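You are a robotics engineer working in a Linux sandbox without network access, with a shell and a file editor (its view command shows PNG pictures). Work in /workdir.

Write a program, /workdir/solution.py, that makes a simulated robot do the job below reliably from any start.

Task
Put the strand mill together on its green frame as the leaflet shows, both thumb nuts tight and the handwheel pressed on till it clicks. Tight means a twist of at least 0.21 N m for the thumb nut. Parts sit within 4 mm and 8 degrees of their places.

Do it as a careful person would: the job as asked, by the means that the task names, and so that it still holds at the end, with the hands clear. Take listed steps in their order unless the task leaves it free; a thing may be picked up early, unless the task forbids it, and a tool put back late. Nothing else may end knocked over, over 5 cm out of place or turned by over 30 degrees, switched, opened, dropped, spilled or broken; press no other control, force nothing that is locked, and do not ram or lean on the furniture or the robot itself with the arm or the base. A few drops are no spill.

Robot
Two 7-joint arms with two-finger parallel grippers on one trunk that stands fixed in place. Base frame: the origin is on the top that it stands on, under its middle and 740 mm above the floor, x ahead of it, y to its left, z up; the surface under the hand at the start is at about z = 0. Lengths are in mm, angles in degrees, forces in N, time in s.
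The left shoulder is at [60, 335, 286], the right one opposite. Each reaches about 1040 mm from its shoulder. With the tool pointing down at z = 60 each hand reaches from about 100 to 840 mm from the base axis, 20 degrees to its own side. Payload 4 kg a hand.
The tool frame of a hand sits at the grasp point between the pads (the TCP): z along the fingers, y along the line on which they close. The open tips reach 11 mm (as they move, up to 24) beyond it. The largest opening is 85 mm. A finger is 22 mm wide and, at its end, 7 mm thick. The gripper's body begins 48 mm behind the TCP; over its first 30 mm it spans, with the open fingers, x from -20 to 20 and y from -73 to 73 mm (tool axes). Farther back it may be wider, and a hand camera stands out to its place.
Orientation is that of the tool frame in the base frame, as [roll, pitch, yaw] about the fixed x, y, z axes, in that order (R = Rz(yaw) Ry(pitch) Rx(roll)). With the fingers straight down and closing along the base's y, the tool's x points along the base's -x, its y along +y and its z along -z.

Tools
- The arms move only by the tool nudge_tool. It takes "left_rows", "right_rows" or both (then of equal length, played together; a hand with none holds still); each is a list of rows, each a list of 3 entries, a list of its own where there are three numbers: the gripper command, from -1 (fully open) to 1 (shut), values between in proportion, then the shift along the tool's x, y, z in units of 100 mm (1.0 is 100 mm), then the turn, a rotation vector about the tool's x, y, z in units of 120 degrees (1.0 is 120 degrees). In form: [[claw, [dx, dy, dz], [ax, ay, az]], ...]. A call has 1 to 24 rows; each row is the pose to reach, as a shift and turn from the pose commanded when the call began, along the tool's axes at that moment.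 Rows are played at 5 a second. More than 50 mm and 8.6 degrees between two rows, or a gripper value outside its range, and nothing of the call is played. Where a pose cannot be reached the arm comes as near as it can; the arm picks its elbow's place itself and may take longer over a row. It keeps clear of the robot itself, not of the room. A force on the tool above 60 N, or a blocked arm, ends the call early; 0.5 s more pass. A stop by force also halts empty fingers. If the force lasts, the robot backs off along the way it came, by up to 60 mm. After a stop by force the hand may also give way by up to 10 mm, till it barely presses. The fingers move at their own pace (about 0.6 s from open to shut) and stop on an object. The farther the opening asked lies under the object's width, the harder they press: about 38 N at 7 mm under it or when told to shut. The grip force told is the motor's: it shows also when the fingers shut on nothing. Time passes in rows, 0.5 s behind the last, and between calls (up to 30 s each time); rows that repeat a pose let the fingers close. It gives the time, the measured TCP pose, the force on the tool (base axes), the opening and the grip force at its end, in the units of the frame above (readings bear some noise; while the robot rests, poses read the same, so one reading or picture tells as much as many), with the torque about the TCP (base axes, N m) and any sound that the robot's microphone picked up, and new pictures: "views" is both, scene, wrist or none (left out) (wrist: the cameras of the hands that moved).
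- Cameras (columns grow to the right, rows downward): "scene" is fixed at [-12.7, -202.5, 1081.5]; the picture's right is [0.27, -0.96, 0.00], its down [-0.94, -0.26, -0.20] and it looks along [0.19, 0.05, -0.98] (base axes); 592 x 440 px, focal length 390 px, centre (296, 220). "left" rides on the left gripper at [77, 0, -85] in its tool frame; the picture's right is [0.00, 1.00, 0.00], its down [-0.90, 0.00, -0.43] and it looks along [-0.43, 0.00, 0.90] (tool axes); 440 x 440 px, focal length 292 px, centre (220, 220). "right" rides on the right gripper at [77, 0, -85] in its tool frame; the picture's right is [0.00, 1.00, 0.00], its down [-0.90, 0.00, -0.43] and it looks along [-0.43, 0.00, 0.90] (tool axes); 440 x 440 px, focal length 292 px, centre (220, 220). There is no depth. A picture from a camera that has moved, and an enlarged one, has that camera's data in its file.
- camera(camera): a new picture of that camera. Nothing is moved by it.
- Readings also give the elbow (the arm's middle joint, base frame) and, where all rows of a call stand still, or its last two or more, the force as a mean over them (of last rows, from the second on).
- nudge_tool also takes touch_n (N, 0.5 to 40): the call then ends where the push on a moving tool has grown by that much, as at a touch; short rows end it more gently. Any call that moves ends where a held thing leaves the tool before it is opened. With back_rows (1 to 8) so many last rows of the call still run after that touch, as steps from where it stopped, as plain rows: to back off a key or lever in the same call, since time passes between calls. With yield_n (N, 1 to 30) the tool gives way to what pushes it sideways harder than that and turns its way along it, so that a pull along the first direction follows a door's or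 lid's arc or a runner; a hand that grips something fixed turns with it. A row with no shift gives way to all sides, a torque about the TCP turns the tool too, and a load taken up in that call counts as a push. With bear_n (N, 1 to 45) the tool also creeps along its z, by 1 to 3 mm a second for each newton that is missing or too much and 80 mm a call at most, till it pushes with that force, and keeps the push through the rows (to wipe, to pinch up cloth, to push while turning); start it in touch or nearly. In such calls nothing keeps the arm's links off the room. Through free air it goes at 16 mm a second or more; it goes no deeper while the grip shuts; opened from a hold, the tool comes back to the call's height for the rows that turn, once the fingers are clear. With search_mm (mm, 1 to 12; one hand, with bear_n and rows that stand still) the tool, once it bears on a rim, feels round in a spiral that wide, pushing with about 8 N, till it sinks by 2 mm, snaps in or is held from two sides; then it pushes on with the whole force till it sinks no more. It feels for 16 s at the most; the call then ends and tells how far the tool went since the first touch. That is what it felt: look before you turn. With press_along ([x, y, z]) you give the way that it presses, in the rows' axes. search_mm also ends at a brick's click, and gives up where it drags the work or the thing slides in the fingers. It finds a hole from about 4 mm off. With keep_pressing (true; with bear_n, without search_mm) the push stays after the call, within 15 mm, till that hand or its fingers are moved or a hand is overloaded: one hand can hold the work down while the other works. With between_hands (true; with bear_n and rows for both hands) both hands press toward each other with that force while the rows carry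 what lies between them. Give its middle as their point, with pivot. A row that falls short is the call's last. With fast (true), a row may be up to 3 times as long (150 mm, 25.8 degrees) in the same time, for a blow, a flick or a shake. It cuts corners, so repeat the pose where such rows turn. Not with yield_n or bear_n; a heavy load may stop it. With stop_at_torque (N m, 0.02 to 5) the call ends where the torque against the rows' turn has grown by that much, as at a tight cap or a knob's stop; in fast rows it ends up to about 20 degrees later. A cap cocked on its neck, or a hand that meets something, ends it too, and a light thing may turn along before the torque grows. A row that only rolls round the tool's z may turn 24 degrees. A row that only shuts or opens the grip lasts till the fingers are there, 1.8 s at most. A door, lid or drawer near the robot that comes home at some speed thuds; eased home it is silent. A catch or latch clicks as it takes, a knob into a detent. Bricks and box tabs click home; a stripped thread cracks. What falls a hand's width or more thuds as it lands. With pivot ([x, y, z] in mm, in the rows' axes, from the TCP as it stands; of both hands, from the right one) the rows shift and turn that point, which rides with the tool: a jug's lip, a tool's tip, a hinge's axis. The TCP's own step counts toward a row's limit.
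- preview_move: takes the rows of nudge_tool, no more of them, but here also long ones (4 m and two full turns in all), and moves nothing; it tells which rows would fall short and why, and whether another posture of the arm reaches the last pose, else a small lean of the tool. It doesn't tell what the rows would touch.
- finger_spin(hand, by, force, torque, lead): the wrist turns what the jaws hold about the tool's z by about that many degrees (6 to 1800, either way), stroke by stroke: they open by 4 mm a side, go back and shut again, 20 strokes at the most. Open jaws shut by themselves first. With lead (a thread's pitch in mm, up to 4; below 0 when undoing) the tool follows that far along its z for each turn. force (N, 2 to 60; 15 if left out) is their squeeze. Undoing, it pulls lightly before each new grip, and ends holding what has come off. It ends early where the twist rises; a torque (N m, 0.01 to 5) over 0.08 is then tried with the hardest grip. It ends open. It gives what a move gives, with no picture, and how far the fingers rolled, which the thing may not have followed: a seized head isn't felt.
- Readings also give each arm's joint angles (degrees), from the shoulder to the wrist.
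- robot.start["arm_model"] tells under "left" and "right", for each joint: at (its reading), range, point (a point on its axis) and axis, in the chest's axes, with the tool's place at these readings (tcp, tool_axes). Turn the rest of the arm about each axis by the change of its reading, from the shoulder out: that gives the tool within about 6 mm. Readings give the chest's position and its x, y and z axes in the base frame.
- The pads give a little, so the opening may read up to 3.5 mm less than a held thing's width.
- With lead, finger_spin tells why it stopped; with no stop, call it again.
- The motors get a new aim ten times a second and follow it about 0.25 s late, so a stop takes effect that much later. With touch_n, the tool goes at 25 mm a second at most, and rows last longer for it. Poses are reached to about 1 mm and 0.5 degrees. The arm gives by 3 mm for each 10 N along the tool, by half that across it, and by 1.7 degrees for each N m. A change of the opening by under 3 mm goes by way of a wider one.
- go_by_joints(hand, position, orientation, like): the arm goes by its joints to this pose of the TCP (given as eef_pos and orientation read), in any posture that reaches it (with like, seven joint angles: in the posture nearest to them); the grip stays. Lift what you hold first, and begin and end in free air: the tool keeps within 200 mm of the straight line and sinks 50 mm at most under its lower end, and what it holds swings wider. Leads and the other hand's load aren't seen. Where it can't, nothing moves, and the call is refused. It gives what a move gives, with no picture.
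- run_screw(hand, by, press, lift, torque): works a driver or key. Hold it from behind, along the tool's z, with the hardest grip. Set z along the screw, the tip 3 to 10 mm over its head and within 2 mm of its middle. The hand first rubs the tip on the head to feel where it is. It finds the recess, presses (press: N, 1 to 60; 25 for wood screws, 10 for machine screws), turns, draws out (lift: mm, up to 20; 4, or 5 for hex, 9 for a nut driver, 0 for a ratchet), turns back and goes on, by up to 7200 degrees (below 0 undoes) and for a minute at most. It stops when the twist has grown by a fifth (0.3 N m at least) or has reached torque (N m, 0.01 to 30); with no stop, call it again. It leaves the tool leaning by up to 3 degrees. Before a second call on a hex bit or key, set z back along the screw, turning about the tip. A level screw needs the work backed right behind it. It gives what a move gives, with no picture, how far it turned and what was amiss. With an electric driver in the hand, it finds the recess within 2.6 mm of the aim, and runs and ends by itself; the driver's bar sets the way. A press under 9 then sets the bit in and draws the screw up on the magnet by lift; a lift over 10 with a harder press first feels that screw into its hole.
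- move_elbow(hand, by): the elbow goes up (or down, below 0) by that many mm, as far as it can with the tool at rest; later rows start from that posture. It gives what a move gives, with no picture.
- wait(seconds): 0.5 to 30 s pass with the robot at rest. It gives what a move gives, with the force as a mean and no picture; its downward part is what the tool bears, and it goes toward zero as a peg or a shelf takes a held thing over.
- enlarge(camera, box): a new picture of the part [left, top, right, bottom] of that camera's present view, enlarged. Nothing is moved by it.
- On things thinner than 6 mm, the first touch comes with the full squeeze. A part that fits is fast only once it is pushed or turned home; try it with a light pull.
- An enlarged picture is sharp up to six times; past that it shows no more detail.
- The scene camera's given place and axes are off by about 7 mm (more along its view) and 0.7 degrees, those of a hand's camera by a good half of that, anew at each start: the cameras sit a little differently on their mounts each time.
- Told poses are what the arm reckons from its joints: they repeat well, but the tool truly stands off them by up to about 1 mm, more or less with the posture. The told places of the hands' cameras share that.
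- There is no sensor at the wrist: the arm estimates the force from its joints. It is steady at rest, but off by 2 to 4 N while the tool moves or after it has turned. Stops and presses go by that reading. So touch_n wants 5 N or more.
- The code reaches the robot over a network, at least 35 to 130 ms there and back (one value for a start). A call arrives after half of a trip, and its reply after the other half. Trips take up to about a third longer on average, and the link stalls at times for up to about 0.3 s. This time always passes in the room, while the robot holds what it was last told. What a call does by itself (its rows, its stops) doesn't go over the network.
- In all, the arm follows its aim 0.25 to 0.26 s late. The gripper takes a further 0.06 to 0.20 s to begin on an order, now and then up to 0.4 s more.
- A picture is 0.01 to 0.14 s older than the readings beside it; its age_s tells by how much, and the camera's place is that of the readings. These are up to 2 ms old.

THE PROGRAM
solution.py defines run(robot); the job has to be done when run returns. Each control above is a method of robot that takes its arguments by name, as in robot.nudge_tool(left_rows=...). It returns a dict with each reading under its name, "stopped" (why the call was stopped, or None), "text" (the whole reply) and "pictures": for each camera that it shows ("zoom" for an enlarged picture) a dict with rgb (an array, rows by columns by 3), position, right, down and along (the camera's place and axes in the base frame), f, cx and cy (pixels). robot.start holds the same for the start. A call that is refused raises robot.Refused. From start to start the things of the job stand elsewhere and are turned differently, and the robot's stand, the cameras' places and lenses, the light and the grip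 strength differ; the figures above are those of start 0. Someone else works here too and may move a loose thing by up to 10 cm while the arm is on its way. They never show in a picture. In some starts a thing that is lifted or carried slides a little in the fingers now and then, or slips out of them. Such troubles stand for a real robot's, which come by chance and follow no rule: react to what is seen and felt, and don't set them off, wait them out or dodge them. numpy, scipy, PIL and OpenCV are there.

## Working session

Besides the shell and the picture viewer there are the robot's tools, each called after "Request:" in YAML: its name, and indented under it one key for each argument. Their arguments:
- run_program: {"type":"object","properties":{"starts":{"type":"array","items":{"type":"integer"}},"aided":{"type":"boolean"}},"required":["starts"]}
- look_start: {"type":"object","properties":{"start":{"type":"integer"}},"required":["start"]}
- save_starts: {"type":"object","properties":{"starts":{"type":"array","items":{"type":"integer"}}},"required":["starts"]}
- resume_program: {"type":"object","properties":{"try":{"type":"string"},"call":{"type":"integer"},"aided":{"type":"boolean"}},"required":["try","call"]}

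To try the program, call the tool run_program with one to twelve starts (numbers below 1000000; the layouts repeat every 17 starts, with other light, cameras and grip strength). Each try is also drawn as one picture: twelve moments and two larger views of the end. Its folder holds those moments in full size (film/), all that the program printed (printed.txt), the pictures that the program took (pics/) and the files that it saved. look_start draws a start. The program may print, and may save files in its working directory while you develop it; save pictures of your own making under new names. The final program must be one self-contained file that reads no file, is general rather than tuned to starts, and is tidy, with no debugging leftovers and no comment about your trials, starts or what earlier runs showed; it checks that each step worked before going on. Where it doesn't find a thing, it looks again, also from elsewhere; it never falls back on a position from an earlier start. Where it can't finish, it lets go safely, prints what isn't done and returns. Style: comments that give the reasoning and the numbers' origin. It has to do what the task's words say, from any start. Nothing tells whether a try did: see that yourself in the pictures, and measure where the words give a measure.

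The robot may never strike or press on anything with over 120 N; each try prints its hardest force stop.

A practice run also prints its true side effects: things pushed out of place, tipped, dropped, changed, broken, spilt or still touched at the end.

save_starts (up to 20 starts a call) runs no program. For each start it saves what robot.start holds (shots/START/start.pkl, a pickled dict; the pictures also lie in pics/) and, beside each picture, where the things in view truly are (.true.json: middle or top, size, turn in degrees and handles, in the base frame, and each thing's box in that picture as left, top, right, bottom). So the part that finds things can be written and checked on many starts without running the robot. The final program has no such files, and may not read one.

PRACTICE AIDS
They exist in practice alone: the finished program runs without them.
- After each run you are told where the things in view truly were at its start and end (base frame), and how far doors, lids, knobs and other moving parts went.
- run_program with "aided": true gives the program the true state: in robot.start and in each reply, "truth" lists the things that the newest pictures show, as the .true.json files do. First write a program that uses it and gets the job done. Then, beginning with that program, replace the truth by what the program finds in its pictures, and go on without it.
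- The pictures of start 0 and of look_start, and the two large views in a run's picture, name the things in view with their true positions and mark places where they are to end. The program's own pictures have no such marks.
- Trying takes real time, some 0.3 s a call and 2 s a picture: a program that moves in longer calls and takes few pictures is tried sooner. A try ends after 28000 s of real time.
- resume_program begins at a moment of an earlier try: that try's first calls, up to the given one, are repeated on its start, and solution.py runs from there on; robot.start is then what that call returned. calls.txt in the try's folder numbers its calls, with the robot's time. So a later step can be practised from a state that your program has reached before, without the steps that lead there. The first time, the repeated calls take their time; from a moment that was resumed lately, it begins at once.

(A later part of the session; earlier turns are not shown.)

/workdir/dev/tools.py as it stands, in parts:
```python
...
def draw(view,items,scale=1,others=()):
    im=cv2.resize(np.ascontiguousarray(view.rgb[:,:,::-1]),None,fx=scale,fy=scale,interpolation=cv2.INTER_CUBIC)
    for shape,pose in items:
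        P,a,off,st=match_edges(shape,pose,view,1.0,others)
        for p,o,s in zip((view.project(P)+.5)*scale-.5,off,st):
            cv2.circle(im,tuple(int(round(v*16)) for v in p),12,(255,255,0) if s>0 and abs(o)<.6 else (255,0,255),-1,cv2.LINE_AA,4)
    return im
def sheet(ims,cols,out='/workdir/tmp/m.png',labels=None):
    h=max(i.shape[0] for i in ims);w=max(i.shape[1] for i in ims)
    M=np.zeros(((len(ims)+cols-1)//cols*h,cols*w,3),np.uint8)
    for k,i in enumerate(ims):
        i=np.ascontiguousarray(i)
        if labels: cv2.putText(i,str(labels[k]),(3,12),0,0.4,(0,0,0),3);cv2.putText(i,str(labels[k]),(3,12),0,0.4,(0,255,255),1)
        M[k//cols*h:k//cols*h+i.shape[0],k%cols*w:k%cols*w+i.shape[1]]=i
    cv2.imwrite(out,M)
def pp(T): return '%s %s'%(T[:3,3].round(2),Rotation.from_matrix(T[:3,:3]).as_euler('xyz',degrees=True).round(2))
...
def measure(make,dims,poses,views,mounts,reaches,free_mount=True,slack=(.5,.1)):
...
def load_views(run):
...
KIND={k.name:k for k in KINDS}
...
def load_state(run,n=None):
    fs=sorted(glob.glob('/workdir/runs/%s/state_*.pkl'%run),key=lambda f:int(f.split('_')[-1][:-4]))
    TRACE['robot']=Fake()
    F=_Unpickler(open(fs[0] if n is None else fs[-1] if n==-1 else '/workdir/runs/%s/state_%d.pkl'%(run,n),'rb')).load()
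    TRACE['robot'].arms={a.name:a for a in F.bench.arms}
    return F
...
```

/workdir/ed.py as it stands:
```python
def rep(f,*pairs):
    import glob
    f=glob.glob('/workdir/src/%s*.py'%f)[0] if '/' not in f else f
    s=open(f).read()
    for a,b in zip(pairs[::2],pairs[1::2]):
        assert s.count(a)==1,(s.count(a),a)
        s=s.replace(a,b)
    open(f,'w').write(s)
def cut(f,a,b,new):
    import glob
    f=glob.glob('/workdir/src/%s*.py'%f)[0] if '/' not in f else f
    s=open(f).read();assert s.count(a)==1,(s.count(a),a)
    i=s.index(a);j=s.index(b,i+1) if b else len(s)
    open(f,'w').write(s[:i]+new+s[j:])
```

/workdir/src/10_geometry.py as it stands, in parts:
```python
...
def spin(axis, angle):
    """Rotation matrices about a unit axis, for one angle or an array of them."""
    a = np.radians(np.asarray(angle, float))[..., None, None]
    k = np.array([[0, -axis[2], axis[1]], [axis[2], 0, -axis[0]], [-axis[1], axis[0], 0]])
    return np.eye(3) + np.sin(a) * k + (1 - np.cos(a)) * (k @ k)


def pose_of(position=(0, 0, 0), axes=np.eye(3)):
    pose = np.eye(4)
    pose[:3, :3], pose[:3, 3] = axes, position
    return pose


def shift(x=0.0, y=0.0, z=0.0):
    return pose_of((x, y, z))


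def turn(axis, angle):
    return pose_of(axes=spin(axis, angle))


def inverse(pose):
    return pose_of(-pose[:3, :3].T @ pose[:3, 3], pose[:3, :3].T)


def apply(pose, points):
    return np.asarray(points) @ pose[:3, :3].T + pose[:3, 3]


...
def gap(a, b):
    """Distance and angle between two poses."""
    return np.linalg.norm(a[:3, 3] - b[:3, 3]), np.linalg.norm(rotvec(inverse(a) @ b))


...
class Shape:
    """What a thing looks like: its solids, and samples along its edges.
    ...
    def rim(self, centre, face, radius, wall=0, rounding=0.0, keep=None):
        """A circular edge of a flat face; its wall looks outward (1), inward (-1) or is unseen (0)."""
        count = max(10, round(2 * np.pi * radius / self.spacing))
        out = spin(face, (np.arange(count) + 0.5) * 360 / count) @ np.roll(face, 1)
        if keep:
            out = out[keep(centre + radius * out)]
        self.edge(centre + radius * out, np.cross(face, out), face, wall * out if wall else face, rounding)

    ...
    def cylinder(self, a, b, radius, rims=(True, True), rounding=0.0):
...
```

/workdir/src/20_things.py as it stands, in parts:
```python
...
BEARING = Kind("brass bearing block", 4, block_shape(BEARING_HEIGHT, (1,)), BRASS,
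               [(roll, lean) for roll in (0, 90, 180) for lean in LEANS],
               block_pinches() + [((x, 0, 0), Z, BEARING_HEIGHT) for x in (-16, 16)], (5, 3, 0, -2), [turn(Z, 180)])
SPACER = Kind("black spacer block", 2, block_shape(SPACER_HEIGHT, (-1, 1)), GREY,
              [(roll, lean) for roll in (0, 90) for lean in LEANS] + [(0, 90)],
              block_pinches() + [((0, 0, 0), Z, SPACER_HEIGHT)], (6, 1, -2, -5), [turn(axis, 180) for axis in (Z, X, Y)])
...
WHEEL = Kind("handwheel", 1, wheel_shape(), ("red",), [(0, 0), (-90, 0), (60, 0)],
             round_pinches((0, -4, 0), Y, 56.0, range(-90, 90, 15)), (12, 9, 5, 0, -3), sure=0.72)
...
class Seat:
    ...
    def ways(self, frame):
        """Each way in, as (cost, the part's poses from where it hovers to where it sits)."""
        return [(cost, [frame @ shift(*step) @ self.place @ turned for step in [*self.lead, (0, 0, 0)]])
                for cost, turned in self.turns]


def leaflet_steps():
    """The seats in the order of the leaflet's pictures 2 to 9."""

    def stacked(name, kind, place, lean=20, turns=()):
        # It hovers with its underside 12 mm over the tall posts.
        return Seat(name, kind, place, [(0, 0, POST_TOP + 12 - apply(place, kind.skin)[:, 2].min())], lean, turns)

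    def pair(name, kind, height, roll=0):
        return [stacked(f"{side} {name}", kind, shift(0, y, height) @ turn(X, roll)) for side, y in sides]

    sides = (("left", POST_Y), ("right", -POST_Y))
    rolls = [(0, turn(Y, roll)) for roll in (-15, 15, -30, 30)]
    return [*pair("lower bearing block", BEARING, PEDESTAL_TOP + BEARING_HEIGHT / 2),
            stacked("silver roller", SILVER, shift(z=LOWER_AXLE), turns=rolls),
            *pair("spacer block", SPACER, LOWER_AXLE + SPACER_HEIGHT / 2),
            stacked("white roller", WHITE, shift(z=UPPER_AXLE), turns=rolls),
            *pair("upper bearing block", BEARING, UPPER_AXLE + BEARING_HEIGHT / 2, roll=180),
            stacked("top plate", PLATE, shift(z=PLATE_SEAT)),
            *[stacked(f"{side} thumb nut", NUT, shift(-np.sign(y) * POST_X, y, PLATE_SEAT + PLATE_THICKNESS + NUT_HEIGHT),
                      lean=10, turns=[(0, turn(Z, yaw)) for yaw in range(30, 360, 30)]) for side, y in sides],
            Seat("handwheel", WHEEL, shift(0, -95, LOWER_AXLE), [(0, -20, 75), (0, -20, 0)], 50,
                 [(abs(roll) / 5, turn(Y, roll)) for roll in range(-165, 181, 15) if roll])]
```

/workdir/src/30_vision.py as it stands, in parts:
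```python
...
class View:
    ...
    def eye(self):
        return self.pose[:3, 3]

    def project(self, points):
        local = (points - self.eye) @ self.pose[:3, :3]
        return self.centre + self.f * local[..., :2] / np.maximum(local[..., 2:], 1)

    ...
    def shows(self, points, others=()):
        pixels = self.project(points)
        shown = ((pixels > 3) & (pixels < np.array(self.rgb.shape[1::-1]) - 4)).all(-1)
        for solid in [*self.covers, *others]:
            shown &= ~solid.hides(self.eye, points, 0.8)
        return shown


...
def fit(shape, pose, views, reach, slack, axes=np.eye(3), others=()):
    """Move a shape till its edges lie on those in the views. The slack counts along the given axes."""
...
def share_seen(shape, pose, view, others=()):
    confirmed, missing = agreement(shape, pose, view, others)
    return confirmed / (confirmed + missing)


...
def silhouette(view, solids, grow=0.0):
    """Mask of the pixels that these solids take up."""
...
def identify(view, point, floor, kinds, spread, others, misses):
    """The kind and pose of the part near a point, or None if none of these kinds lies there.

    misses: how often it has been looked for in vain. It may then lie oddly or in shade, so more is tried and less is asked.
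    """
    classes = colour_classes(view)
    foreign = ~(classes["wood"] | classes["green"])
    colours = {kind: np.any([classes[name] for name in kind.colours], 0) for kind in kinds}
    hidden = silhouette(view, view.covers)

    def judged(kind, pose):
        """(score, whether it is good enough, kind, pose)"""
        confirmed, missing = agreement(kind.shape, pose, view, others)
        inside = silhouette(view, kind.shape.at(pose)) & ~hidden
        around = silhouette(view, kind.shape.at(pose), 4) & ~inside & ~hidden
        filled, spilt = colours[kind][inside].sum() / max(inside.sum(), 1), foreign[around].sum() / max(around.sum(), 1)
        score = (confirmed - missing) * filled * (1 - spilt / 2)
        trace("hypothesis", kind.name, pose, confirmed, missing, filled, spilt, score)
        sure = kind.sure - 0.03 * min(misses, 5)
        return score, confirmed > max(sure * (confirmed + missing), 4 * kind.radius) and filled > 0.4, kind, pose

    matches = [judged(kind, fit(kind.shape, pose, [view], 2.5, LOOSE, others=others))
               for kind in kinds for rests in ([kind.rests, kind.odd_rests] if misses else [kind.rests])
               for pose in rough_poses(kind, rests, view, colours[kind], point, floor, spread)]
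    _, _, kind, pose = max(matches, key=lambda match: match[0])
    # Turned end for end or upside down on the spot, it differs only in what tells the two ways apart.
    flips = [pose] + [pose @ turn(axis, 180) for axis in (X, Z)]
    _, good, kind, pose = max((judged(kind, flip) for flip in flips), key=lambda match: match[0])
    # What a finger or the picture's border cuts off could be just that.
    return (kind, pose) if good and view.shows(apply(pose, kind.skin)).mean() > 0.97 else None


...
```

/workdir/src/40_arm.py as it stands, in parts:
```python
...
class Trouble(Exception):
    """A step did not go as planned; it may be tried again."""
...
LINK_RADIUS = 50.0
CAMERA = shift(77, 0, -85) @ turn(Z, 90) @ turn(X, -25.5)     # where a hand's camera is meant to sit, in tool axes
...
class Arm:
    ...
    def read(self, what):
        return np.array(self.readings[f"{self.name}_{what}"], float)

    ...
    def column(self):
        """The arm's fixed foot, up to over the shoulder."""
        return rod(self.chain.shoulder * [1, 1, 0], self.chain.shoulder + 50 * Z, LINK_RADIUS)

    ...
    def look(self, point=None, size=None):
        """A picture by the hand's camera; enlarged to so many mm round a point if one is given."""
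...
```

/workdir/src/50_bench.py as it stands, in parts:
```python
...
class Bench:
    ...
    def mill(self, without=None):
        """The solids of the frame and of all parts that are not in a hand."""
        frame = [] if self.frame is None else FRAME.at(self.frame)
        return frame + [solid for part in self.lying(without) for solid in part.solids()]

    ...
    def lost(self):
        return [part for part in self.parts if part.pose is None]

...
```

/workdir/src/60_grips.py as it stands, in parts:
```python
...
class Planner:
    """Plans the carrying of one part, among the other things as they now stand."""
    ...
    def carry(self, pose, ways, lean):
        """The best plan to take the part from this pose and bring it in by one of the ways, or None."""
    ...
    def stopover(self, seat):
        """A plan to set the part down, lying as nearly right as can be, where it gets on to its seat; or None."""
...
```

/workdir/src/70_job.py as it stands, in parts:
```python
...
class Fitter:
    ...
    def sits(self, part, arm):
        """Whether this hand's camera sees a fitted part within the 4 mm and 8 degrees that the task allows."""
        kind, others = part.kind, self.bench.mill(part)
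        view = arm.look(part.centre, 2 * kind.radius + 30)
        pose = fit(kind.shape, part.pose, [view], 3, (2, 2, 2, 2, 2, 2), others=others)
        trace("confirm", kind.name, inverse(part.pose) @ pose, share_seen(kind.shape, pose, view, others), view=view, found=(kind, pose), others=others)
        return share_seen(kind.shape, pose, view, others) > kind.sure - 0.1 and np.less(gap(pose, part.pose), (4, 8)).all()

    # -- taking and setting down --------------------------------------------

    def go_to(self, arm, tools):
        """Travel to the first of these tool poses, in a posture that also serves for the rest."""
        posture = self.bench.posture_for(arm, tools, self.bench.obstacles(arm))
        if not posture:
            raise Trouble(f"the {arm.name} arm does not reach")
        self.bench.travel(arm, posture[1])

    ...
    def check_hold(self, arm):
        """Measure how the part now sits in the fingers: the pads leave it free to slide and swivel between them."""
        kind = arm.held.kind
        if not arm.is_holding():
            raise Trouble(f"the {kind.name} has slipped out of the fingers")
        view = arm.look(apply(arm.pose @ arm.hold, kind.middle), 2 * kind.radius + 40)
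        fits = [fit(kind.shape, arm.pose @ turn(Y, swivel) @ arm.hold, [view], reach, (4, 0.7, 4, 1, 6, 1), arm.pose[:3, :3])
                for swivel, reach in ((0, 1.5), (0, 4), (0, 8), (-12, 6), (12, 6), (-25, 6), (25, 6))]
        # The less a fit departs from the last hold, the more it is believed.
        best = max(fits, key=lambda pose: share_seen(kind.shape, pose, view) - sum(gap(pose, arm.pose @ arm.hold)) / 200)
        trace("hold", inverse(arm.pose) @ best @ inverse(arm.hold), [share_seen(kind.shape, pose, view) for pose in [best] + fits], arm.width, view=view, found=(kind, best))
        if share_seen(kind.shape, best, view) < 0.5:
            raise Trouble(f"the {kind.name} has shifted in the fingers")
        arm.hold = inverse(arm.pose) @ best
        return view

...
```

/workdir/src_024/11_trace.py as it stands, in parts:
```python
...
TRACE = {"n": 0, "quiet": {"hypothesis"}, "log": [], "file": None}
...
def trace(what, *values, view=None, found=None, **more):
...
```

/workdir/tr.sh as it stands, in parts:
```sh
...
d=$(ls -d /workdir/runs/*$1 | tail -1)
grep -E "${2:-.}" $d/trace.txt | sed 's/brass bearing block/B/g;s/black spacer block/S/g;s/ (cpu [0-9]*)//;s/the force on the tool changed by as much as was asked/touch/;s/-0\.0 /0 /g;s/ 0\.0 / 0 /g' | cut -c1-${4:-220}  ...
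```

View /workdir/tmp/m1.png

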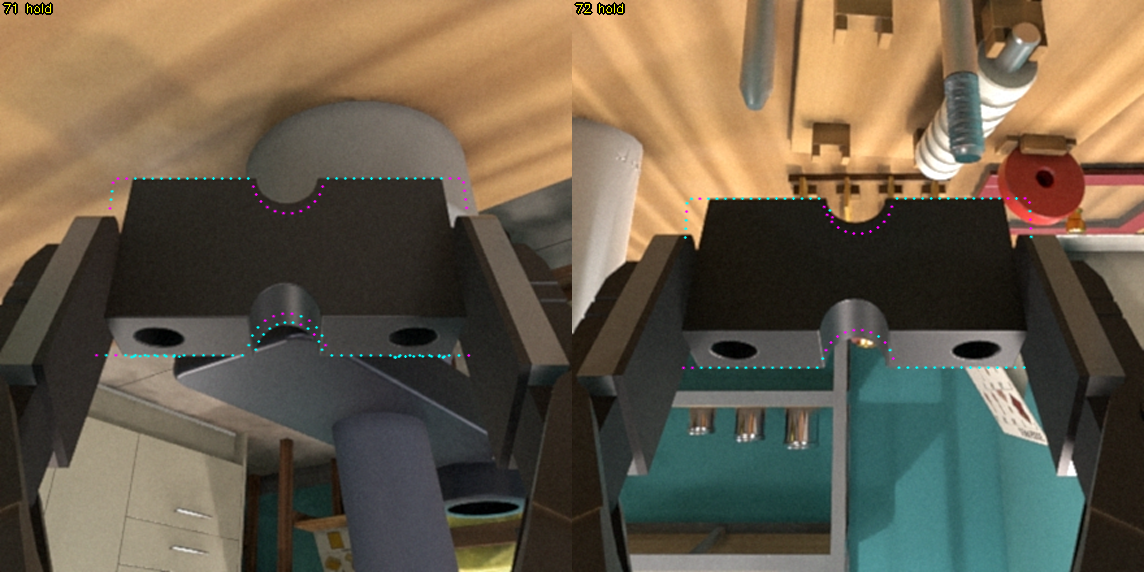

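View /workdir/tmp/m.png

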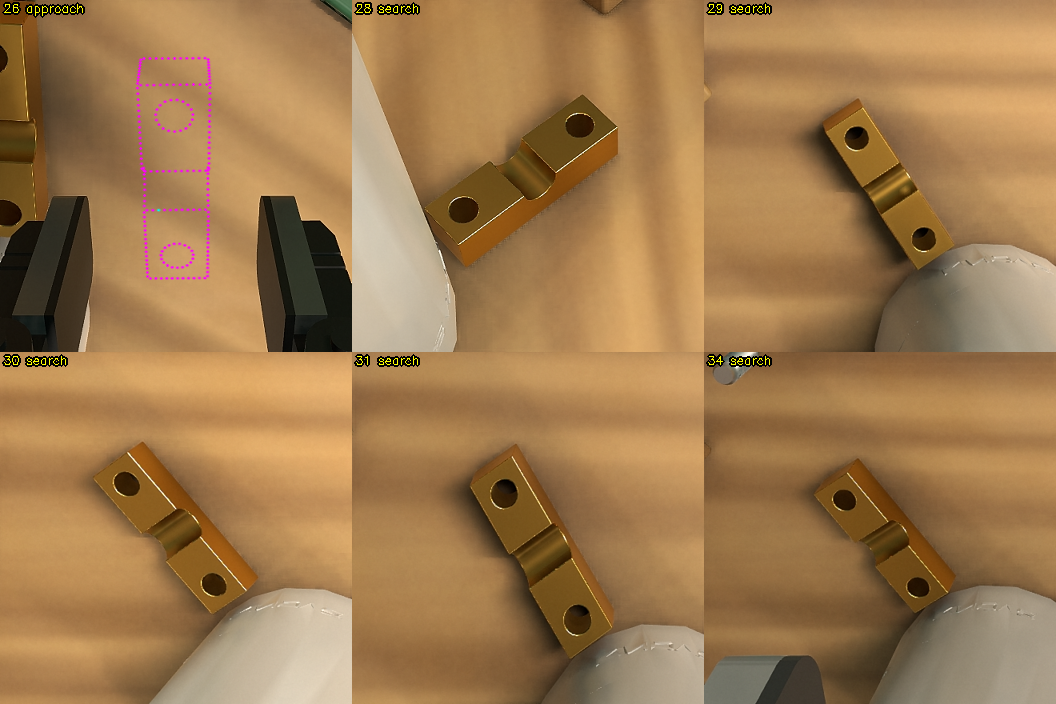

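```bash
cd /workdir && cat > tmp/t3.py <<'E'
exec(open('/workdir/dev/tools.py').read())
V=load_views('025_start6');F=load_state('025_start6',139);c=F.bench.arms[0].chain.shoulder*[1,1,0];print(c)
ims=[]
for n in (29,30,31):
    d=V[n];v=d['view'];im=np.ascontiguousarray(v.rgb[:,:,::-1])
    for r,col in ((50,(0,0,255)),(46,(255,0,0))):
        P=v.project(c+r*spin(Z,np.arange(0,360,4))@X)
        for p in P: cv2.circle(im,tuple(int(round(x)) for x in p),1,col,-1)
    ims.append(im)
    cov=v.covers;v.covers=[]
    f=identify(v,d['values'][0],8,[BEARING],20,[],0);v.covers=cov
    print(n,f and (pp(f[1]),v.shows(apply(f[1],BEARING.skin)).mean()))
sheet(ims,3)
V=load_views('025_start15');d=V[71];v=d['view'];tool=v.told@inverse(CAMERA)
hold=inverse(d['values'][0])@inverse(tool)@d['found'][1];k=SPACER
R=[]
t=time.time()
for x,z,sw in itertools.product((-6,0,6),(-6,0,6,12),(-20,0,20)):
    p=fit(k.shape,tool@shift(x,0,z)@turn(Y,sw)@hold,[v],3,(4,.7,4,1,6,1),tool[:3,:3]);R.append((round(share_seen(k.shape,p,v),2),x,z,sw,pp(inverse(tool)@p@inverse(hold))))
print(time.time()-t)
for r in sorted(R)[::-1][:12]: print(r)
E
python3 tmp/t3.py; grep -h ^hold runs/02[45]*/trace.txt | awk -F'[][]' '{split($2,a," "); if (a[1]<0.86) print}' | cut -c1-110
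```

```text
[ 59.9 330.1   0. ]
29 ('[131.58 371.2    8.27] [ 0.89 -0.62 33.46]', np.float64(0.9302325581395349))
30 ('[131.98 371.77   7.92] [  -1.57    1.18 -147.27]', np.float64(0.9302325581395349))
31 ('[131.57 370.54   7.5 ] [  -0.6     0.63 -146.78]', np.float64(0.9302325581395349))
0.8232510089874268
(np.float64(0.97), 6, 6, 0, '[ 1.68 -0.21  5.3 ] [-0.16  1.01 -0.24]')
(np.float64(0.97), 0, 12, 0, '[ 1.62 -0.21  5.36] [-0.15  1.04 -0.23]')
(np.float64(0.97), 0, 12, -20, '[ 1.68 -0.2   5.35] [-0.15  0.88 -0.24]')
(np.float64(0.97), 0, 6, 0, '[ 1.66 -0.21  5.33] [-0.16  1.01 -0.24]')
(np.float64(0.97), -6, 12, 0, '[ 1.61 -0.21  5.37] [-0.16  1.03 -0.23]')
(np.float64(0.96), 6, 6, -20, '[ 1.75 -0.2   5.29] [-0.15  0.82 -0.25]')
(np.float64(0.96), 6, 0, 0, '[ 1.71 -0.21  5.28] [-0.17  1.   -0.24]')
(np.float64(0.63), 6, -6, 20, '[ 1.53  0.41 -4.72] [-0.21 20.18 -0.17]')
(np.float64(0.53), 0, -6, 20, '[ 3.37  0.21 -8.7 ] [ 0.11 22.82 -0.06]')
(np.float64(0.5), -6, 6, 20, '[-3.5   0.77  2.69] [ 0.15 21.25 -0.05]')
(np.float64(0.49), 6, -6, 0, '[ 7.37 -0.02 -9.1 ] [-0.15  9.93 -0.19]')
(np.float64(0.49), 0, 12, 20, '[-5.13 -0.14 10.28] [ 0.2  25.63 -0.27]')
hold <-0.3 -0.3 0.4 | 0.0 -0.3 0.2> [0.85 0.85 0.85 0.84 0.60 0.42 0.38 0.45] 29.50 #57 (cpu 73)
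hold <0.1 -0.2 -0.4 | -0.1 0.1 0.1> [0.72 0.71 0.71 0.72 0.39 0.28 0.32 0.34] 29.50 #87 (cpu 102)
hold <0.2 -0.0 -0.1 | -0.1 0.1 0.0> [0.76 0.76 0.76 0.76 0.42 0.43 0.36 0.35] 29.50 #88 (cpu 103)
hold <-0.0 -0.3 0.0 | -0.0 -0.1 -0.3> [0.85 0.85 0.85 0.85 0.44 0.43 0.40 0.36] 29.60 #81 (cpu 88)
hold <0.1 0.0 -0.1 | -0.0 0.1 0.0> [0.85 0.85 0.85 0.85 0.51 0.39 0.41 0.35] 29.60 #82 (cpu 89)
hold <0.2 -0.3 -1.0 | -0.0 0.7 0.4> [0.85 0.85 0.84 0.84 0.57 0.42 0.39 0.38] 29.60 #50 (cpu 66)
hold <0.3 0.1 -0.4 | -0.0 0.5 -0.1> [0.84 0.84 0.84 0.84 0.50 0.41 0.38 0.36] 29.60 #51 (cpu 67)
hold <0.1 -0.2 -0.7 | -0.4 0.7 0.1> [0.83 0.82 0.82 0.83 0.58 0.65 0.41 0.53] 18.00 #61 (cpu 76)
hold <-0.2 -0.2 -0.2 | 0.0 0.3 -0.2> [0.70 0.70 0.70 0.70 0.48 0.44 0.35 0.35] 29.60 #77 (cpu 86)
hold <0.2 -0.0 -0.3 | -0.0 0.4 0.1> [0.81 0.81 0.81 0.81 0.51 0.48 0.35 0.31] 29.60 #78 (cpu 87)
hold <-0.3 -0.2 -0.6 | -0.5 -0.1 0.1> [0.85 0.85 0.85 0.85 0.35 0.41 0.31 0.24] 14.00 #101 (cpu 98)
hold <-0.0 -0.1 -0.5 | -0.4 0.4 0.0> [0.84 0.83 0.84 0.84 0.57 0.71 0.49 0.52] 18.00 #67 (cpu 74)
hold <-0.1 -0.0 -0.4 | -0.4 0.7 0.1> [0.81 0.80 0.81 0.80 0.66 0.61 0.52 0.45] 18.00 #76 (cpu 82)
hold <-0.3 -0.0 0.2 | -0.2 0.4 -0.0> [0.82 0.82 0.79 0.77 0.67 0.63 0.46 0.41] 18.00 #79 (cpu 83)
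hold <-0.3 0.1 0.1 | 0.1 0.4 0.1> [0.78 0.78 0.78 0.73 0.63 0.65 0.50 0.44] 18.00 #82 (cpu 83)
hold <0.2 -0.4 0.1 | 0.0 -0.2 -0.1> [0.73 0.73 0.73 0.73 0.44 0.39 0.35 0.35] 30.00 #104 (cpu 97)
hold <0.2 0.0 -0.2 | -0.0 0.2 -0.0> [0.79 0.78 0.79 0.79 0.45 0.46 0.34 0.31] 30.00 #105 (cpu 98)
hold <-1.0 0.1 1.2 | 0.0 1.1 -0.2> [0.83 0.82 0.82 0.83 0.65 0.76 0.45 0.41] 55.40 #143 (cpu 197)
hold <1.8 -0.0 -1.6 | -0.1 -2.7 0.4> [0.57 0.57 0.56 0.56 0.56 0.41 0.20 0.21] 55.40 #146 (cpu 198)
hold <0.1 -0.2 -0.3 | 0.2 0.4 0.1> [0.84 0.84 0.84 0.84 0.54 0.37 0.32 0.37] 29.60 #67 (cpu 110)
hold <-0.5 0.3 0.5 | 0.0 1.6 -0.2> [0.80 0.77 0.80 0.80 0.79 0.77 0.18 0.42] 55.60 #131 (cpu 147)
hold <1.6 0.0 -1.3 | 0.1 -2.6 -0.2> [0.68 0.68 0.65 0.65 0.55 0.61 0.46 0.25] 55.60 #134 (cpu 148)
hold <0.3 -0.7 0.3 | -0.1 -0.4 -0.0> [0.84 0.84 0.84 0.84 0.39 0.43 0.36 0.37] 29.90 #49 (cpu 98)
hold <0.5 -0.7 -0.2 | 0.1 0.4 -0.2> [0.72 0.72 0.72 0.72 0.37 0.36 0.29 0.36] 29.70 #73 (cpu 117)
hold <0.2 0.0 -0.1 | 0.0 0.0 0.0> [0.83 0.82 0.83 0.82 0.51 0.36 0.31 0.30] 29.70 #74 (cpu 118)
hold <0.1 -0.3 0.2 | 0.1 0.0 -0.0> [0.76 0.76 0.76 0.76 0.42 0.37 0.34 0.33] 29.50 #69 (cpu 113)
hold <-0.0 0.1 -0.0 | -0.0 0.1 -0.0> [0.82 0.82 0.82 0.82 0.42 0.44 0.40 0.37] 29.50 #70 (cpu 113)
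hold <1.3 0.4 -4.5 | -0.1 20.2 -0.2> [0.64 0.28 0.24 0.49 0.31 0.56 0.33 0.64] 65.90 #71 (cpu 120)
hold <-2.8 0.3 2.2 | 0.2 14.2 0.1> [0.68 0.53 0.54 0.54 0.43 0.68 0.35 0.64] 65.90 #72 (cpu 121)
hold <-0.3 0.9 0.4 | 0.0 0.5 0.1> [0.63 0.63 0.63 0.63 0.54 0.50 0.54 0.39] 65.90 #74 (cpu 122)
hold <-0.2 0.1 0.1 | 0.1 -0.3 0.1> [0.80 0.81 0.80 0.80 0.53 0.35 0.33 0.45] 29.50 #93 (cpu 140)
hold <-0.1 0.1 0.1 | 0.1 0.1 -0.1> [0.83 0.83 0.83 0.83 0.48 0.35 0.35 0.32] 29.50 #94 (cpu 141)
hold <-0.6 -0.4 0.2 | -0.9 -0.0 -0.0> [0.85 0.85 0.85 0.85 0.45 0.83 0.27 0.36] 14.00 #119 (cpu 159)
hold <0.3 -0.2 0.0 | -0.1 0.1 0.2> [0.78 0.78 0.77 0.77 0.42 0.28 0.35 0.40] 30.00 #97 (cpu 210)
hold <0.2 -0.0 0.9 | -0.0 0.1 -0.2> [0.84 0.84 0.83 0.82 0.44 0.37 0.41 0.34] 29.60 #98 (cpu 211)
hold <0.5 -0.2 -0.3 | 0.1 -0.1 -0.1> [0.79 0.78 0.79 0.78 0.55 0.39 0.33 0.39] 29.60 #79 (cpu 135)
hold <0.2 0.1 -0.2 | -0.1 0.4 -0.1> [0.82 0.81 0.81 0.82 0.41 0.46 0.38 0.33] 29.60 #80 (cpu 135)
hold <0.0 -0.8 -0.1 | -0.1 -0.1 0.1> [0.84 0.84 0.84 0.84 0.54 0.36 0.42 0.40] 29.90 #55 (cpu 99)
hold <1.0 -0.2 -0.1 | -0.1 1.1 0.6> [0.20 0.20 0.20 0.18 0.18 0.25 0.11 0.15] 15.90 #71 (cpu 116)
hold <0.1 -0.4 -0.0 | -0.5 0.4 0.1> [0.85 0.85 0.85 0.85 0.36 0.71 0.30 0.31] 13.90 #128 (cpu 217)
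hold <-0.0 -0.3 -0.1 | 0.0 -0.4 0.0> [0.76 0.76 0.76 0.76 0.41 0.33 0.31 0.32] 29.60 #76 (cpu 126)
hold <0.1 -0.0 -0.0 | 0.0 0.0 0.0> [0.84 0.84 0.82 0.82 0.41 0.37 0.29 0.43] 29.60 #77 (cpu 127)
hold <-0.9 0.1 0.8 | 0.1 1.5 -0.7> [0.79 0.78 0.79 0.78 0.77 0.77 0.18 0.40] 56.00 #138 (cpu 164)
hold <-0.1 0.0 0.1 | 0.0 -0.1 -0.1> [0.82 0.77 0.77 0.78 0.82 0.80 0.30 0.45] 56.00 #139 (cpu 165)
hold <3.0 0.0 -2.0 | 0.1 -1.3 -0.1> [0.66 0.65 0.66 0.66 0.52 0.56 0.45 0.29] 56.00 #141 (cpu 165)
```

View /workdir/tmp/m.png

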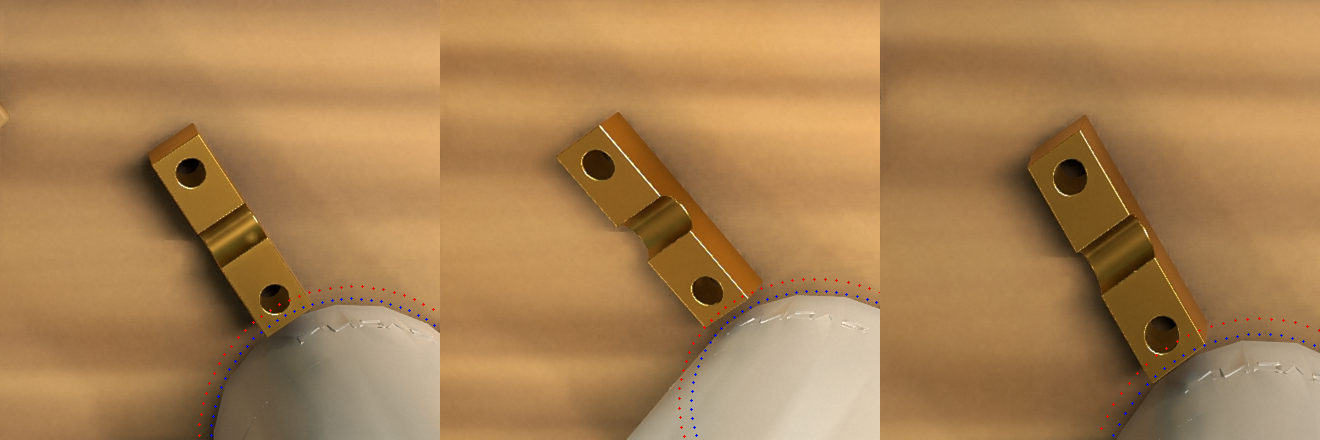

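```bash
cd /workdir && for d in runs/025*; do echo == $d; awk '/^STEP handwheel/{p=1} p' $d/trace.txt | grep -E '^(plan|hold|sight|felt|call|confirm)' | sed -E 's/ \(cpu [0-9]*\)//;s/\[(0\.[0-9]*|1.00) [0-9. ]*\]/\1/;s/the force on the tool changed by as much as was asked/touch/;s/nudge_tool|handwheel|stopped in//g;s/-?0\.0 /0 /g' | cut -c1-110 | awk '/^hold/{n++} /^plan/{print $1,$2,$12,$13;next} n>=2' | tr '\n' ';'; echo; done | cut -c1-620
```

```text
== runs/025_start0
plan right 17.96 17.96;hold <-0.2 -0.1 0.2 | 0 0.1 -0.1> 0.91 55.40 #144;sight <0.1 -0.1 0 | 0 0 -0.0> 0.99 #145;hold <1.8 0 -1.6 | -0.1 -2.7 0.4> 0.57 55.40 #146;call 551   row 9 (right hand): touch [heard: snap];felt <-0.1 -94.7 48.0 | -0.3 -0.1 -0.3> -0.49 [-1.20 1.10 -4.70];confirm  <-0.6 0.8 -0.7 | 0.5 -0.1 0.6> 0.96 #147;
== runs/025_start10

== runs/025_start11
plan right 10.64 10.00;hold <-0.1 -0.1 0.2 | 0 -0.1 -0.1> 0.88 55.60 #132;sight <0.2 0.4 0 | 0 0 0.0> 1.00 #133;hold <1.6 0 -1.3 | 0.1 -2.6 -0.2> 0.68 55.60 #134;call 526   [heard: snap];felt <0.2 -94.7 48.1 | -0.5 0 0.1> 0.04 [1.30 -5.40 -2.20];confirm  <0.4 0.7 -0.1 | 0.3 -1.0 0.1> 1.00 #135;
== runs/025_start12
plan right 10.00 10.00;hold <-0.1 0 0.1 | -0.3 0.5 0.1> 0.92 56.10 #130;sight <-0.2 -0.4 0 | 0 0 -0.2> 0.96 #131;hold <0.5 -0.2 -0.4 | -0.4 -0.8 -0.2> 0.95 56.10 #132;call 490   [heard: snap];felt <-0.1 -93.8 48.1 | -0.2 0.1 -0.6> -1.72 [1.80 -4.00 -0.30];confirm  <-0.1 -0.1 -0.1 | 1.5 0.8 -0.2> 0.89 #133;
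== runs/025_start13
plan right 20.58 17.96;hold <0.1 0 0 | 0 -0.1 0.1> 0.92 55.70 #191;sight <-0.5 -0.1 0 | 0 0 -0.1> 0.98 #192;hold <0.1 0 -0.2 | 0 0 -0.1> 0.91 55.70 #193;call 774   row 9 (right hand): touch [heard: snap];felt <-1.0 -95.0 48.7 | 0.1 0.3 -0.1> -0.08 [-0.30 -0.90 -1.70];confirm  <-0.7 -0.2 0.1 | 1.4 -0.3 -0.3> 0.89 #194;
== runs/025_start14
plan left 10.71 10.00;hold <0.2 0 -0.2 | 0 0.2 0.1> 0.93 55.50 #126;sight <-0.5 0.2 0 | 0 0 0.2> 0.99 #127;hold <1.1 0 0 | 0.1 -3.4 -0.0> 0.93 55.50 #128;call 452   [heard: snap];felt <0.3 -93.5 49.3 | 0.3 0.1 0.4> -1.26 [1.00 -4.50 -1.00];confirm  <-0.2 0.5 0.4 | 1.3 -0.1 -0.1> 0.89 #129;
== runs/025_start15
plan right 10.00 10.00;hold <0.3 0 -0.2 | -0.2 0.4 0.1> 0.92 56.00 #153;sight <-0.9 -0.1 -0.1 | 0 0 -0.1> 0.99 #154;hold <0.2 -0.1 -0.2 | -0.3 -0.3 -0.1> 0.93 56.00 #155;call 581   [heard: snap];felt <-0.5 -93.4 47.8 | -0.2 -0.2 -0.4> -1.71 [-0.70 -4.10 -3.10];confirm  <-0.7 -0.1 0.1 | 1.6 0.9 -0.2> 0.88 #156;
== runs/025_start16
plan right 10.00 10.00;hold <0 -0.1 0 | -0.2 0.6 -0.3> 0.91 56.00 #154;sight <-0.5 -0.3 -0.1 | 0 0 0.0> 0.99 #155;hold <0.1 -0.1 -0.2 | -0.6 -0.3 0.1> 0.91 56.00 #156;call 563   [heard: snap];felt <-0.2 -93.3 48.3 | -0.2 -0.2 -0.2> -2.00 [1.20 -0.90 -2.80];confirm  <0.1 0.1 0.3 | 1.5 4.4 -0.5> 0.76 #157;
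== runs/025_start6

== runs/025_start7
plan right 20.88 17.96;hold <0.1 0 -0.1 | 0.2 0.2 0.2> 0.92 55.80 #139;sight <-0.1 0.6 0 | 0 0 -0.1> 0.96 #140;hold <0.2 0.1 -0.2 | 0.1 -0.3 -0.1> 0.94 55.80 #141;call 524   row 9 (right hand): touch [heard: snap];felt <-0.2 -94.3 49.0 | 0.5 -0.1 -0.2> 0.08 [-2.90 -2.20 -1.70];confirm  <-0.5 0.5 0.1 | 1.4 0.3 -0.7> 0.89 #142;
== runs/025_start8
plan right 10.67 17.96;hold <-1.4 0 0.2 | 0.3 3.7 -0.1> 0.95 55.70 #161;sight <1.3 -0.4 -0.1 | 0 0 -0.2> 0.97 #162;hold <0.2 0.1 -0.2 | -0.2 -0.3 0.3> 0.94 55.70 #163;call 622   row 9 (right hand): touch [heard: snap];felt <0.6 -94.7 48.7 | 0.1 15.1 -0.1> -0.67 [0.10 -0.50 -5.10];confirm  <0.9 0 -0.6 | -0.5 -2.3 0.0> 0.73 #164;
== runs/025_start9
plan right 10.40 10.00;hold <-0.1 0 0.1 | 0 -0.1 -0.1> 0.82 56.00 #139;sight <-0.5 -0.1 0 | 0 0 0.0> 1.00 #140;hold <3.0 0 -2.0 | 0.1 -1.3 -0.1> 0.66 56.00 #141;call 533   [heard: snap];felt <-0.4 -93.6 49.5 | -0.1 0 -0.0> -1.44 [-2.50 -3.50 3.90];confirm  <-0.7 0.1 -0.3 | 0 0.1 -0.0> 0.89 #142;
```

```bash
cd /workdir && cat > tmp/t3.py <<'E'
exec(open('/workdir/dev/tools.py').read())
ims=[];L=[]
for run,ns in (('025_start0',(144,146)),('025_start9',(141,)),('025_start11',(134,)),('025_start16',(157,)),('025_start8',(164,))):
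    V=load_views(run)
    for n in ns: ims.append(draw(V[n]['view'],[(WHEEL.shape,V[n]['found'][1])],1,V[n]['others']));L.append(run[4:]+' %d'%n)
sheet(ims,3,labels=L)
E
python3 tmp/t3.py
```

```text
(no output)
```

View /workdir/tmp/m.png

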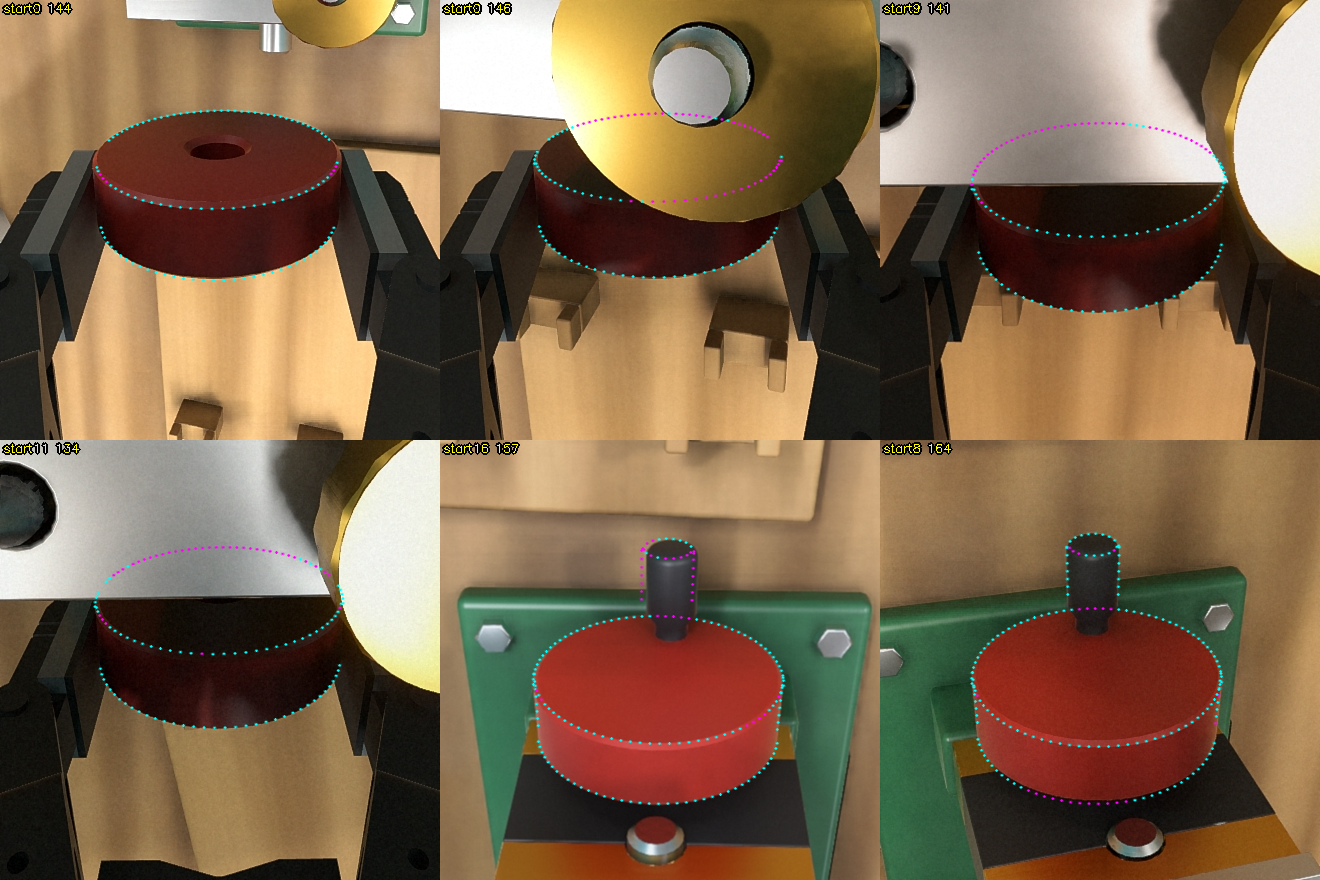

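```bash
cd /workdir && python3 - <<'E'
from ed import *
cut('70','        view = arm.look(apply(arm.pose @ arm.hold, kind.middle)','        arm.hold = inverse(arm.pose) @ best','''        view, others = arm.look(apply(arm.pose @ arm.hold, kind.middle), 2 * kind.radius + 40), self.bench.mill()
        fits = [fit(kind.shape, arm.pose @ shift(x, 0, z) @ turn(Y, swivel) @ arm.hold, [view], 3, (4, 0.7, 4, 1, 6, 1),
                    arm.pose[:3, :3], others) for x, z, swivel in itertools.product((0, -6, 6), (0, -5, 5, 10), (0, -18, 18))]
        # The less a fit departs from the last hold, the more it is believed.
        best = max(fits, key=lambda pose: share_seen(kind.shape, pose, view, others) - sum(gap(pose, arm.pose @ arm.hold)) / 200)
        trace("hold", inverse(arm.pose) @ best @ inverse(arm.hold), [share_seen(kind.shape, pose, view, others) for pose in (best, fits[0])], arm.width, view=view, found=(kind, best), others=others)
        if share_seen(kind.shape, best, view, others) < kind.sure - 0.12:
            raise Trouble(f"the {kind.name} has shifted in the fingers")
''')
cut('70','        pose = fit(kind.shape, part.pose, [view], 3, (2, 2, 2, 2, 2, 2), others=others)','    # -- taking and setting down','''        # The wheel is free to turn with its roller.
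        places = [part.pose @ turn(Y, roll) for roll in (range(0, 360, 10) if kind is WHEEL else [0])]
        fits = [(fit(kind.shape, place, [view], 3, (2,) * 6, others=others), place) for place in places]
        pose, place = max(fits, key=lambda match: share_seen(kind.shape, match[0], view, others))
        trace("confirm", kind.name, inverse(part.pose) @ pose, share_seen(kind.shape, pose, view, others), view=view, found=(kind, pose), others=others)
        return share_seen(kind.shape, pose, view, others) > kind.sure - 0.1 and np.less(gap(pose, place), (4, 8)).all()

''')
rep('20','[(abs(roll) / 5, turn(Y, roll))','[(abs(roll) / 2, turn(Y, roll))')
rep('30','''    # What a finger or the picture's border cuts off could be just that.
    return (kind, pose) if good and view.shows(apply(pose, kind.skin)).mean() > 0.97 else None''',
'''    # What a finger or the picture's border cuts off could be just that.
    return (kind, pose) if good and view.shows(apply(pose, kind.skin)).mean() > 0.97 - 2 * leeway else None''',
'''        sure = kind.sure - 0.03 * min(misses, 5)
''','''        sure = kind.sure - leeway
''','''    hidden = silhouette(view, view.covers)

''','''    hidden, leeway = silhouette(view, view.covers), 0.03 * min(misses, 5)

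''')
rep('40','self.chain.shoulder + 50 * Z, LINK_RADIUS)','self.chain.shoulder + 50 * Z, 45)')
E
cat > tmp/t3.py <<'E'
exec(open('/workdir/dev/tools.py').read())
F=load_state('025_start6',139);b=F.bench;part=b.lost()[0];part.pose=pose_of((131.6,371.2,7.5),spin(Z,33.5))
P=Planner(b,part);seat=F.seats[0];t=time.time()
plan=P.carry(part.pose,seat.ways(b.frame),seat.lean) or P.stopover(seat)
print(plan and (plan.arm.name,pp(plan.grip.tool),pp(plan.way[-1])),time.time()-t)
# replay holds
class A: pass
for run in sorted(glob.glob('/workdir/runs/025*'))[:12]:
    run=run.split('/')[-1];V=load_views(run);Fe=load_state(run,-1)
    for n,d in V.items():
        if d['what']!='hold' : continue
        k=KIND[d['found'][0]]
        if k is not WHEEL and n%3: continue
        v=d['view'];a=A();a.pose=v.told@inverse(CAMERA);a.hold=h0=inverse(d['values'][0])@inverse(a.pose)@d['found'][1];a.held=A();a.held.kind=k;a.is_holding=lambda:True;a.look=lambda *x:v;a.width=0
        f=A();f.bench=A();f.bench.mill=lambda:Fe.bench.mill(Fe.bench.parts[-1]) if k is WHEEL else []
        TRACE['quiet'].add('hold')
        try: Fitter.check_hold(f,a)
        except Trouble as e: print(run,n,e);continue
        g=gap(a.pose@a.hold,d['found'][1])
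        if g[0]>.7 or g[1]>1.5: print(run,n,k.name,pp(a.hold@inverse(h0)),'old',pp(d['values'][0]),'%.2f %.2f'%(share_seen(k.shape,a.pose@a.hold,v,f.bench.mill()),d['values'][1][0]))
E
python3 tmp/t3.py | tr -s ' '
```

```text
('left', '[12.01 0. 20.8 ] [180. 30. 0.]', '[ 48. 168. 7.5] [ 0. 0. -60.]') 22.095033407211304
025_start0 143 handwheel [-1.64 0.17 2.02] [ 0.02 1.34 -0.13] old [-1.03 0.09 1.15] [ 0.04 1.09 -0.24] 0.88 0.83
025_start0 144 handwheel [ 2.05 0.02 -1.64] [ 0. -2.03 0.02] old [-0.16 -0.08 0.22] [ 0.01 0.06 -0.06] 0.94 0.91
025_start11 131 handwheel [-1.43 0.04 1.67] [ 0.07 2.01 -0.44] old [-0.51 0.3 0.46] [ 0.03 1.56 -0.18] 0.87 0.80
025_start11 132 handwheel [ 1.44 0.01 -0.94] [ 0.01 -2.07 -0.06] old [-0.15 -0.06 0.24] [ 0.01 -0.08 -0.1 ] 0.93 0.88
025_start11 134 handwheel [ 0.55 0.09 -0.75] [-0.02 -3.67 0.07] old [ 1.6 0.04 -1.32] [ 0.06 -2.56 -0.15] 0.97 0.68
025_start12 81 brass bearing block [-0.38 -0.48 0.24] [-0.06 0.23 -0.05] old [-1.17 -0.45 0.61] [ 0.2 2.47 -0.29] 1.00 1.00
025_start12 130 handwheel [ 0.49 -0.07 -0.33] [-0.43 -0.28 0.11] old [-0.11 -0. 0.11] [-0.31 0.46 0.07] 0.94 0.92
025_start12 132 handwheel [ 1.14 -0.09 0.04] [-0.15 -3.29 -0.29] old [ 0.53 -0.16 -0.45] [-0.36 -0.77 -0.16] 0.92 0.95
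025_start14 125 handwheel [-0.05 -0.26 0.56] [ 0.51 -0.66 -0.45] old [-1.25 -0.27 0.62] [ 0.46 2.58 -0.48] 0.93 0.91
025_start15 72 black spacer block [-1.2 -0.33 9.27] [ 0.26 -19.26 0.09] old [-2.77 0.29 2.15] [ 0.19 14.18 0.07] 0.98 0.68
025_start15 155 handwheel [ 1.47 -0.13 -0.47] [-0.13 -3.85 -0.04] old [ 0.18 -0.13 -0.25] [-0.3 -0.25 -0.13] 0.92 0.93
025_start16 153 handwheel [-0.08 0.47 -0.9 ] [-0.17 -0.21 0.46] old [-1.38 0.29 -0.35] [-0.84 2.42 0.13] 0.92 0.93
025_start7 139 handwheel [-0.46 0.09 0.61] [0.33 0.67 0.32] old [ 0.14 0.02 -0.08] [0.17 0.15 0.23] 0.93 0.92
025_start8 161 handwheel [ 0.09 -0.01 -0.06] [0.2 0.02 0.08] old [-1.36 -0.03 0.16] [ 0.32 3.71 -0.09] 0.93 0.95
025_start8 163 handwheel [ 1.33 0.05 -0.04] [-0.19 -3.74 0.25] old [ 0.23 0.1 -0.24] [-0.15 -0.28 0.28] 0.91 0.94
025_start9 138 handwheel [ 0.81 0.14 -0.42] [ 0.1 -0.71 -0.54] old [-0.88 0.15 0.77] [ 0.09 1.52 -0.67] 0.96 0.79
025_start9 139 handwheel [ 1.45 0.01 -0.9 ] [ 0.01 -2.12 -0.07] old [-0.06 0.01 0.09] [ 0.02 -0.09 -0.14] 0.95 0.82
025_start9 141 handwheel [-0.27 0.02 -0.22] [-0. -4.53 0.01] old [ 3.04 0.01 -2.01] [ 0.09 -1.27 -0.11] 0.97 0.66
```

```bash
cd /workdir && cat > tmp/t3.py <<'E'
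exec(open('/workdir/dev/tools.py').read())
@functools.lru_cache(None)
def make(r,h,ro,br,by,cz,cy,cr):
    shape = Shape(2.0)
    shape.cylinder((0, -h, 0), (0, h, 0), r, rounding=ro)
    shape.rim(by * Y, Y, br)
    shape.cylinder((0, -cy, -cz), (0, -16, -cz), cr, (True, False), 1.5)
    return shape
poses=[];views=[]
for run in sorted(glob.glob('/workdir/runs/025*')):
    V=load_views(run.split('/')[-1])
    ds=[d for d in V.values() if d['found'] and d['found'][0]=='handwheel' and d['what'] in('inspect','approach')]
    if not ds: continue
    poses.append(ds[-1]['found'][1])
    for d in ds: d['view'].told=d['view'].pose;views.append((d['view'],'left',len(poses)-1))
import io,contextlib
o=io.StringIO()
with contextlib.redirect_stdout(o):
    dims,poses,_,sl=measure(make,dict(r=28,h=8,ro=1,br=6.4,by=7,cz=18,cy=30,cr=5.9),poses,views,{'left':np.eye(4),'right':np.eye(4)},[3,2,1.5,1,1,1],False,(.7,.15))
print({k:round(v,2) for k,v in dims.items()});print(np.array([p[2,3] for p in poses]))
sheet([draw(v,[(make(**dims),poses[k])],1) for v,h,k in views[2:40:6]][:6],3)
E
python3 tmp/t3.py
```

```text
{'r': np.float64(28.04), 'h': np.float64(8.05), 'ro': np.float64(1.6), 'br': np.float64(6.4), 'by': np.float64(7.0), 'cz': np.float64(17.56), 'cy': np.float64(29.96), 'cr': np.float64(5.79)}
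[36.67 36.98 37.76 37.49 37.76 37.34 37.22 37.44 37.17 37.99]
```

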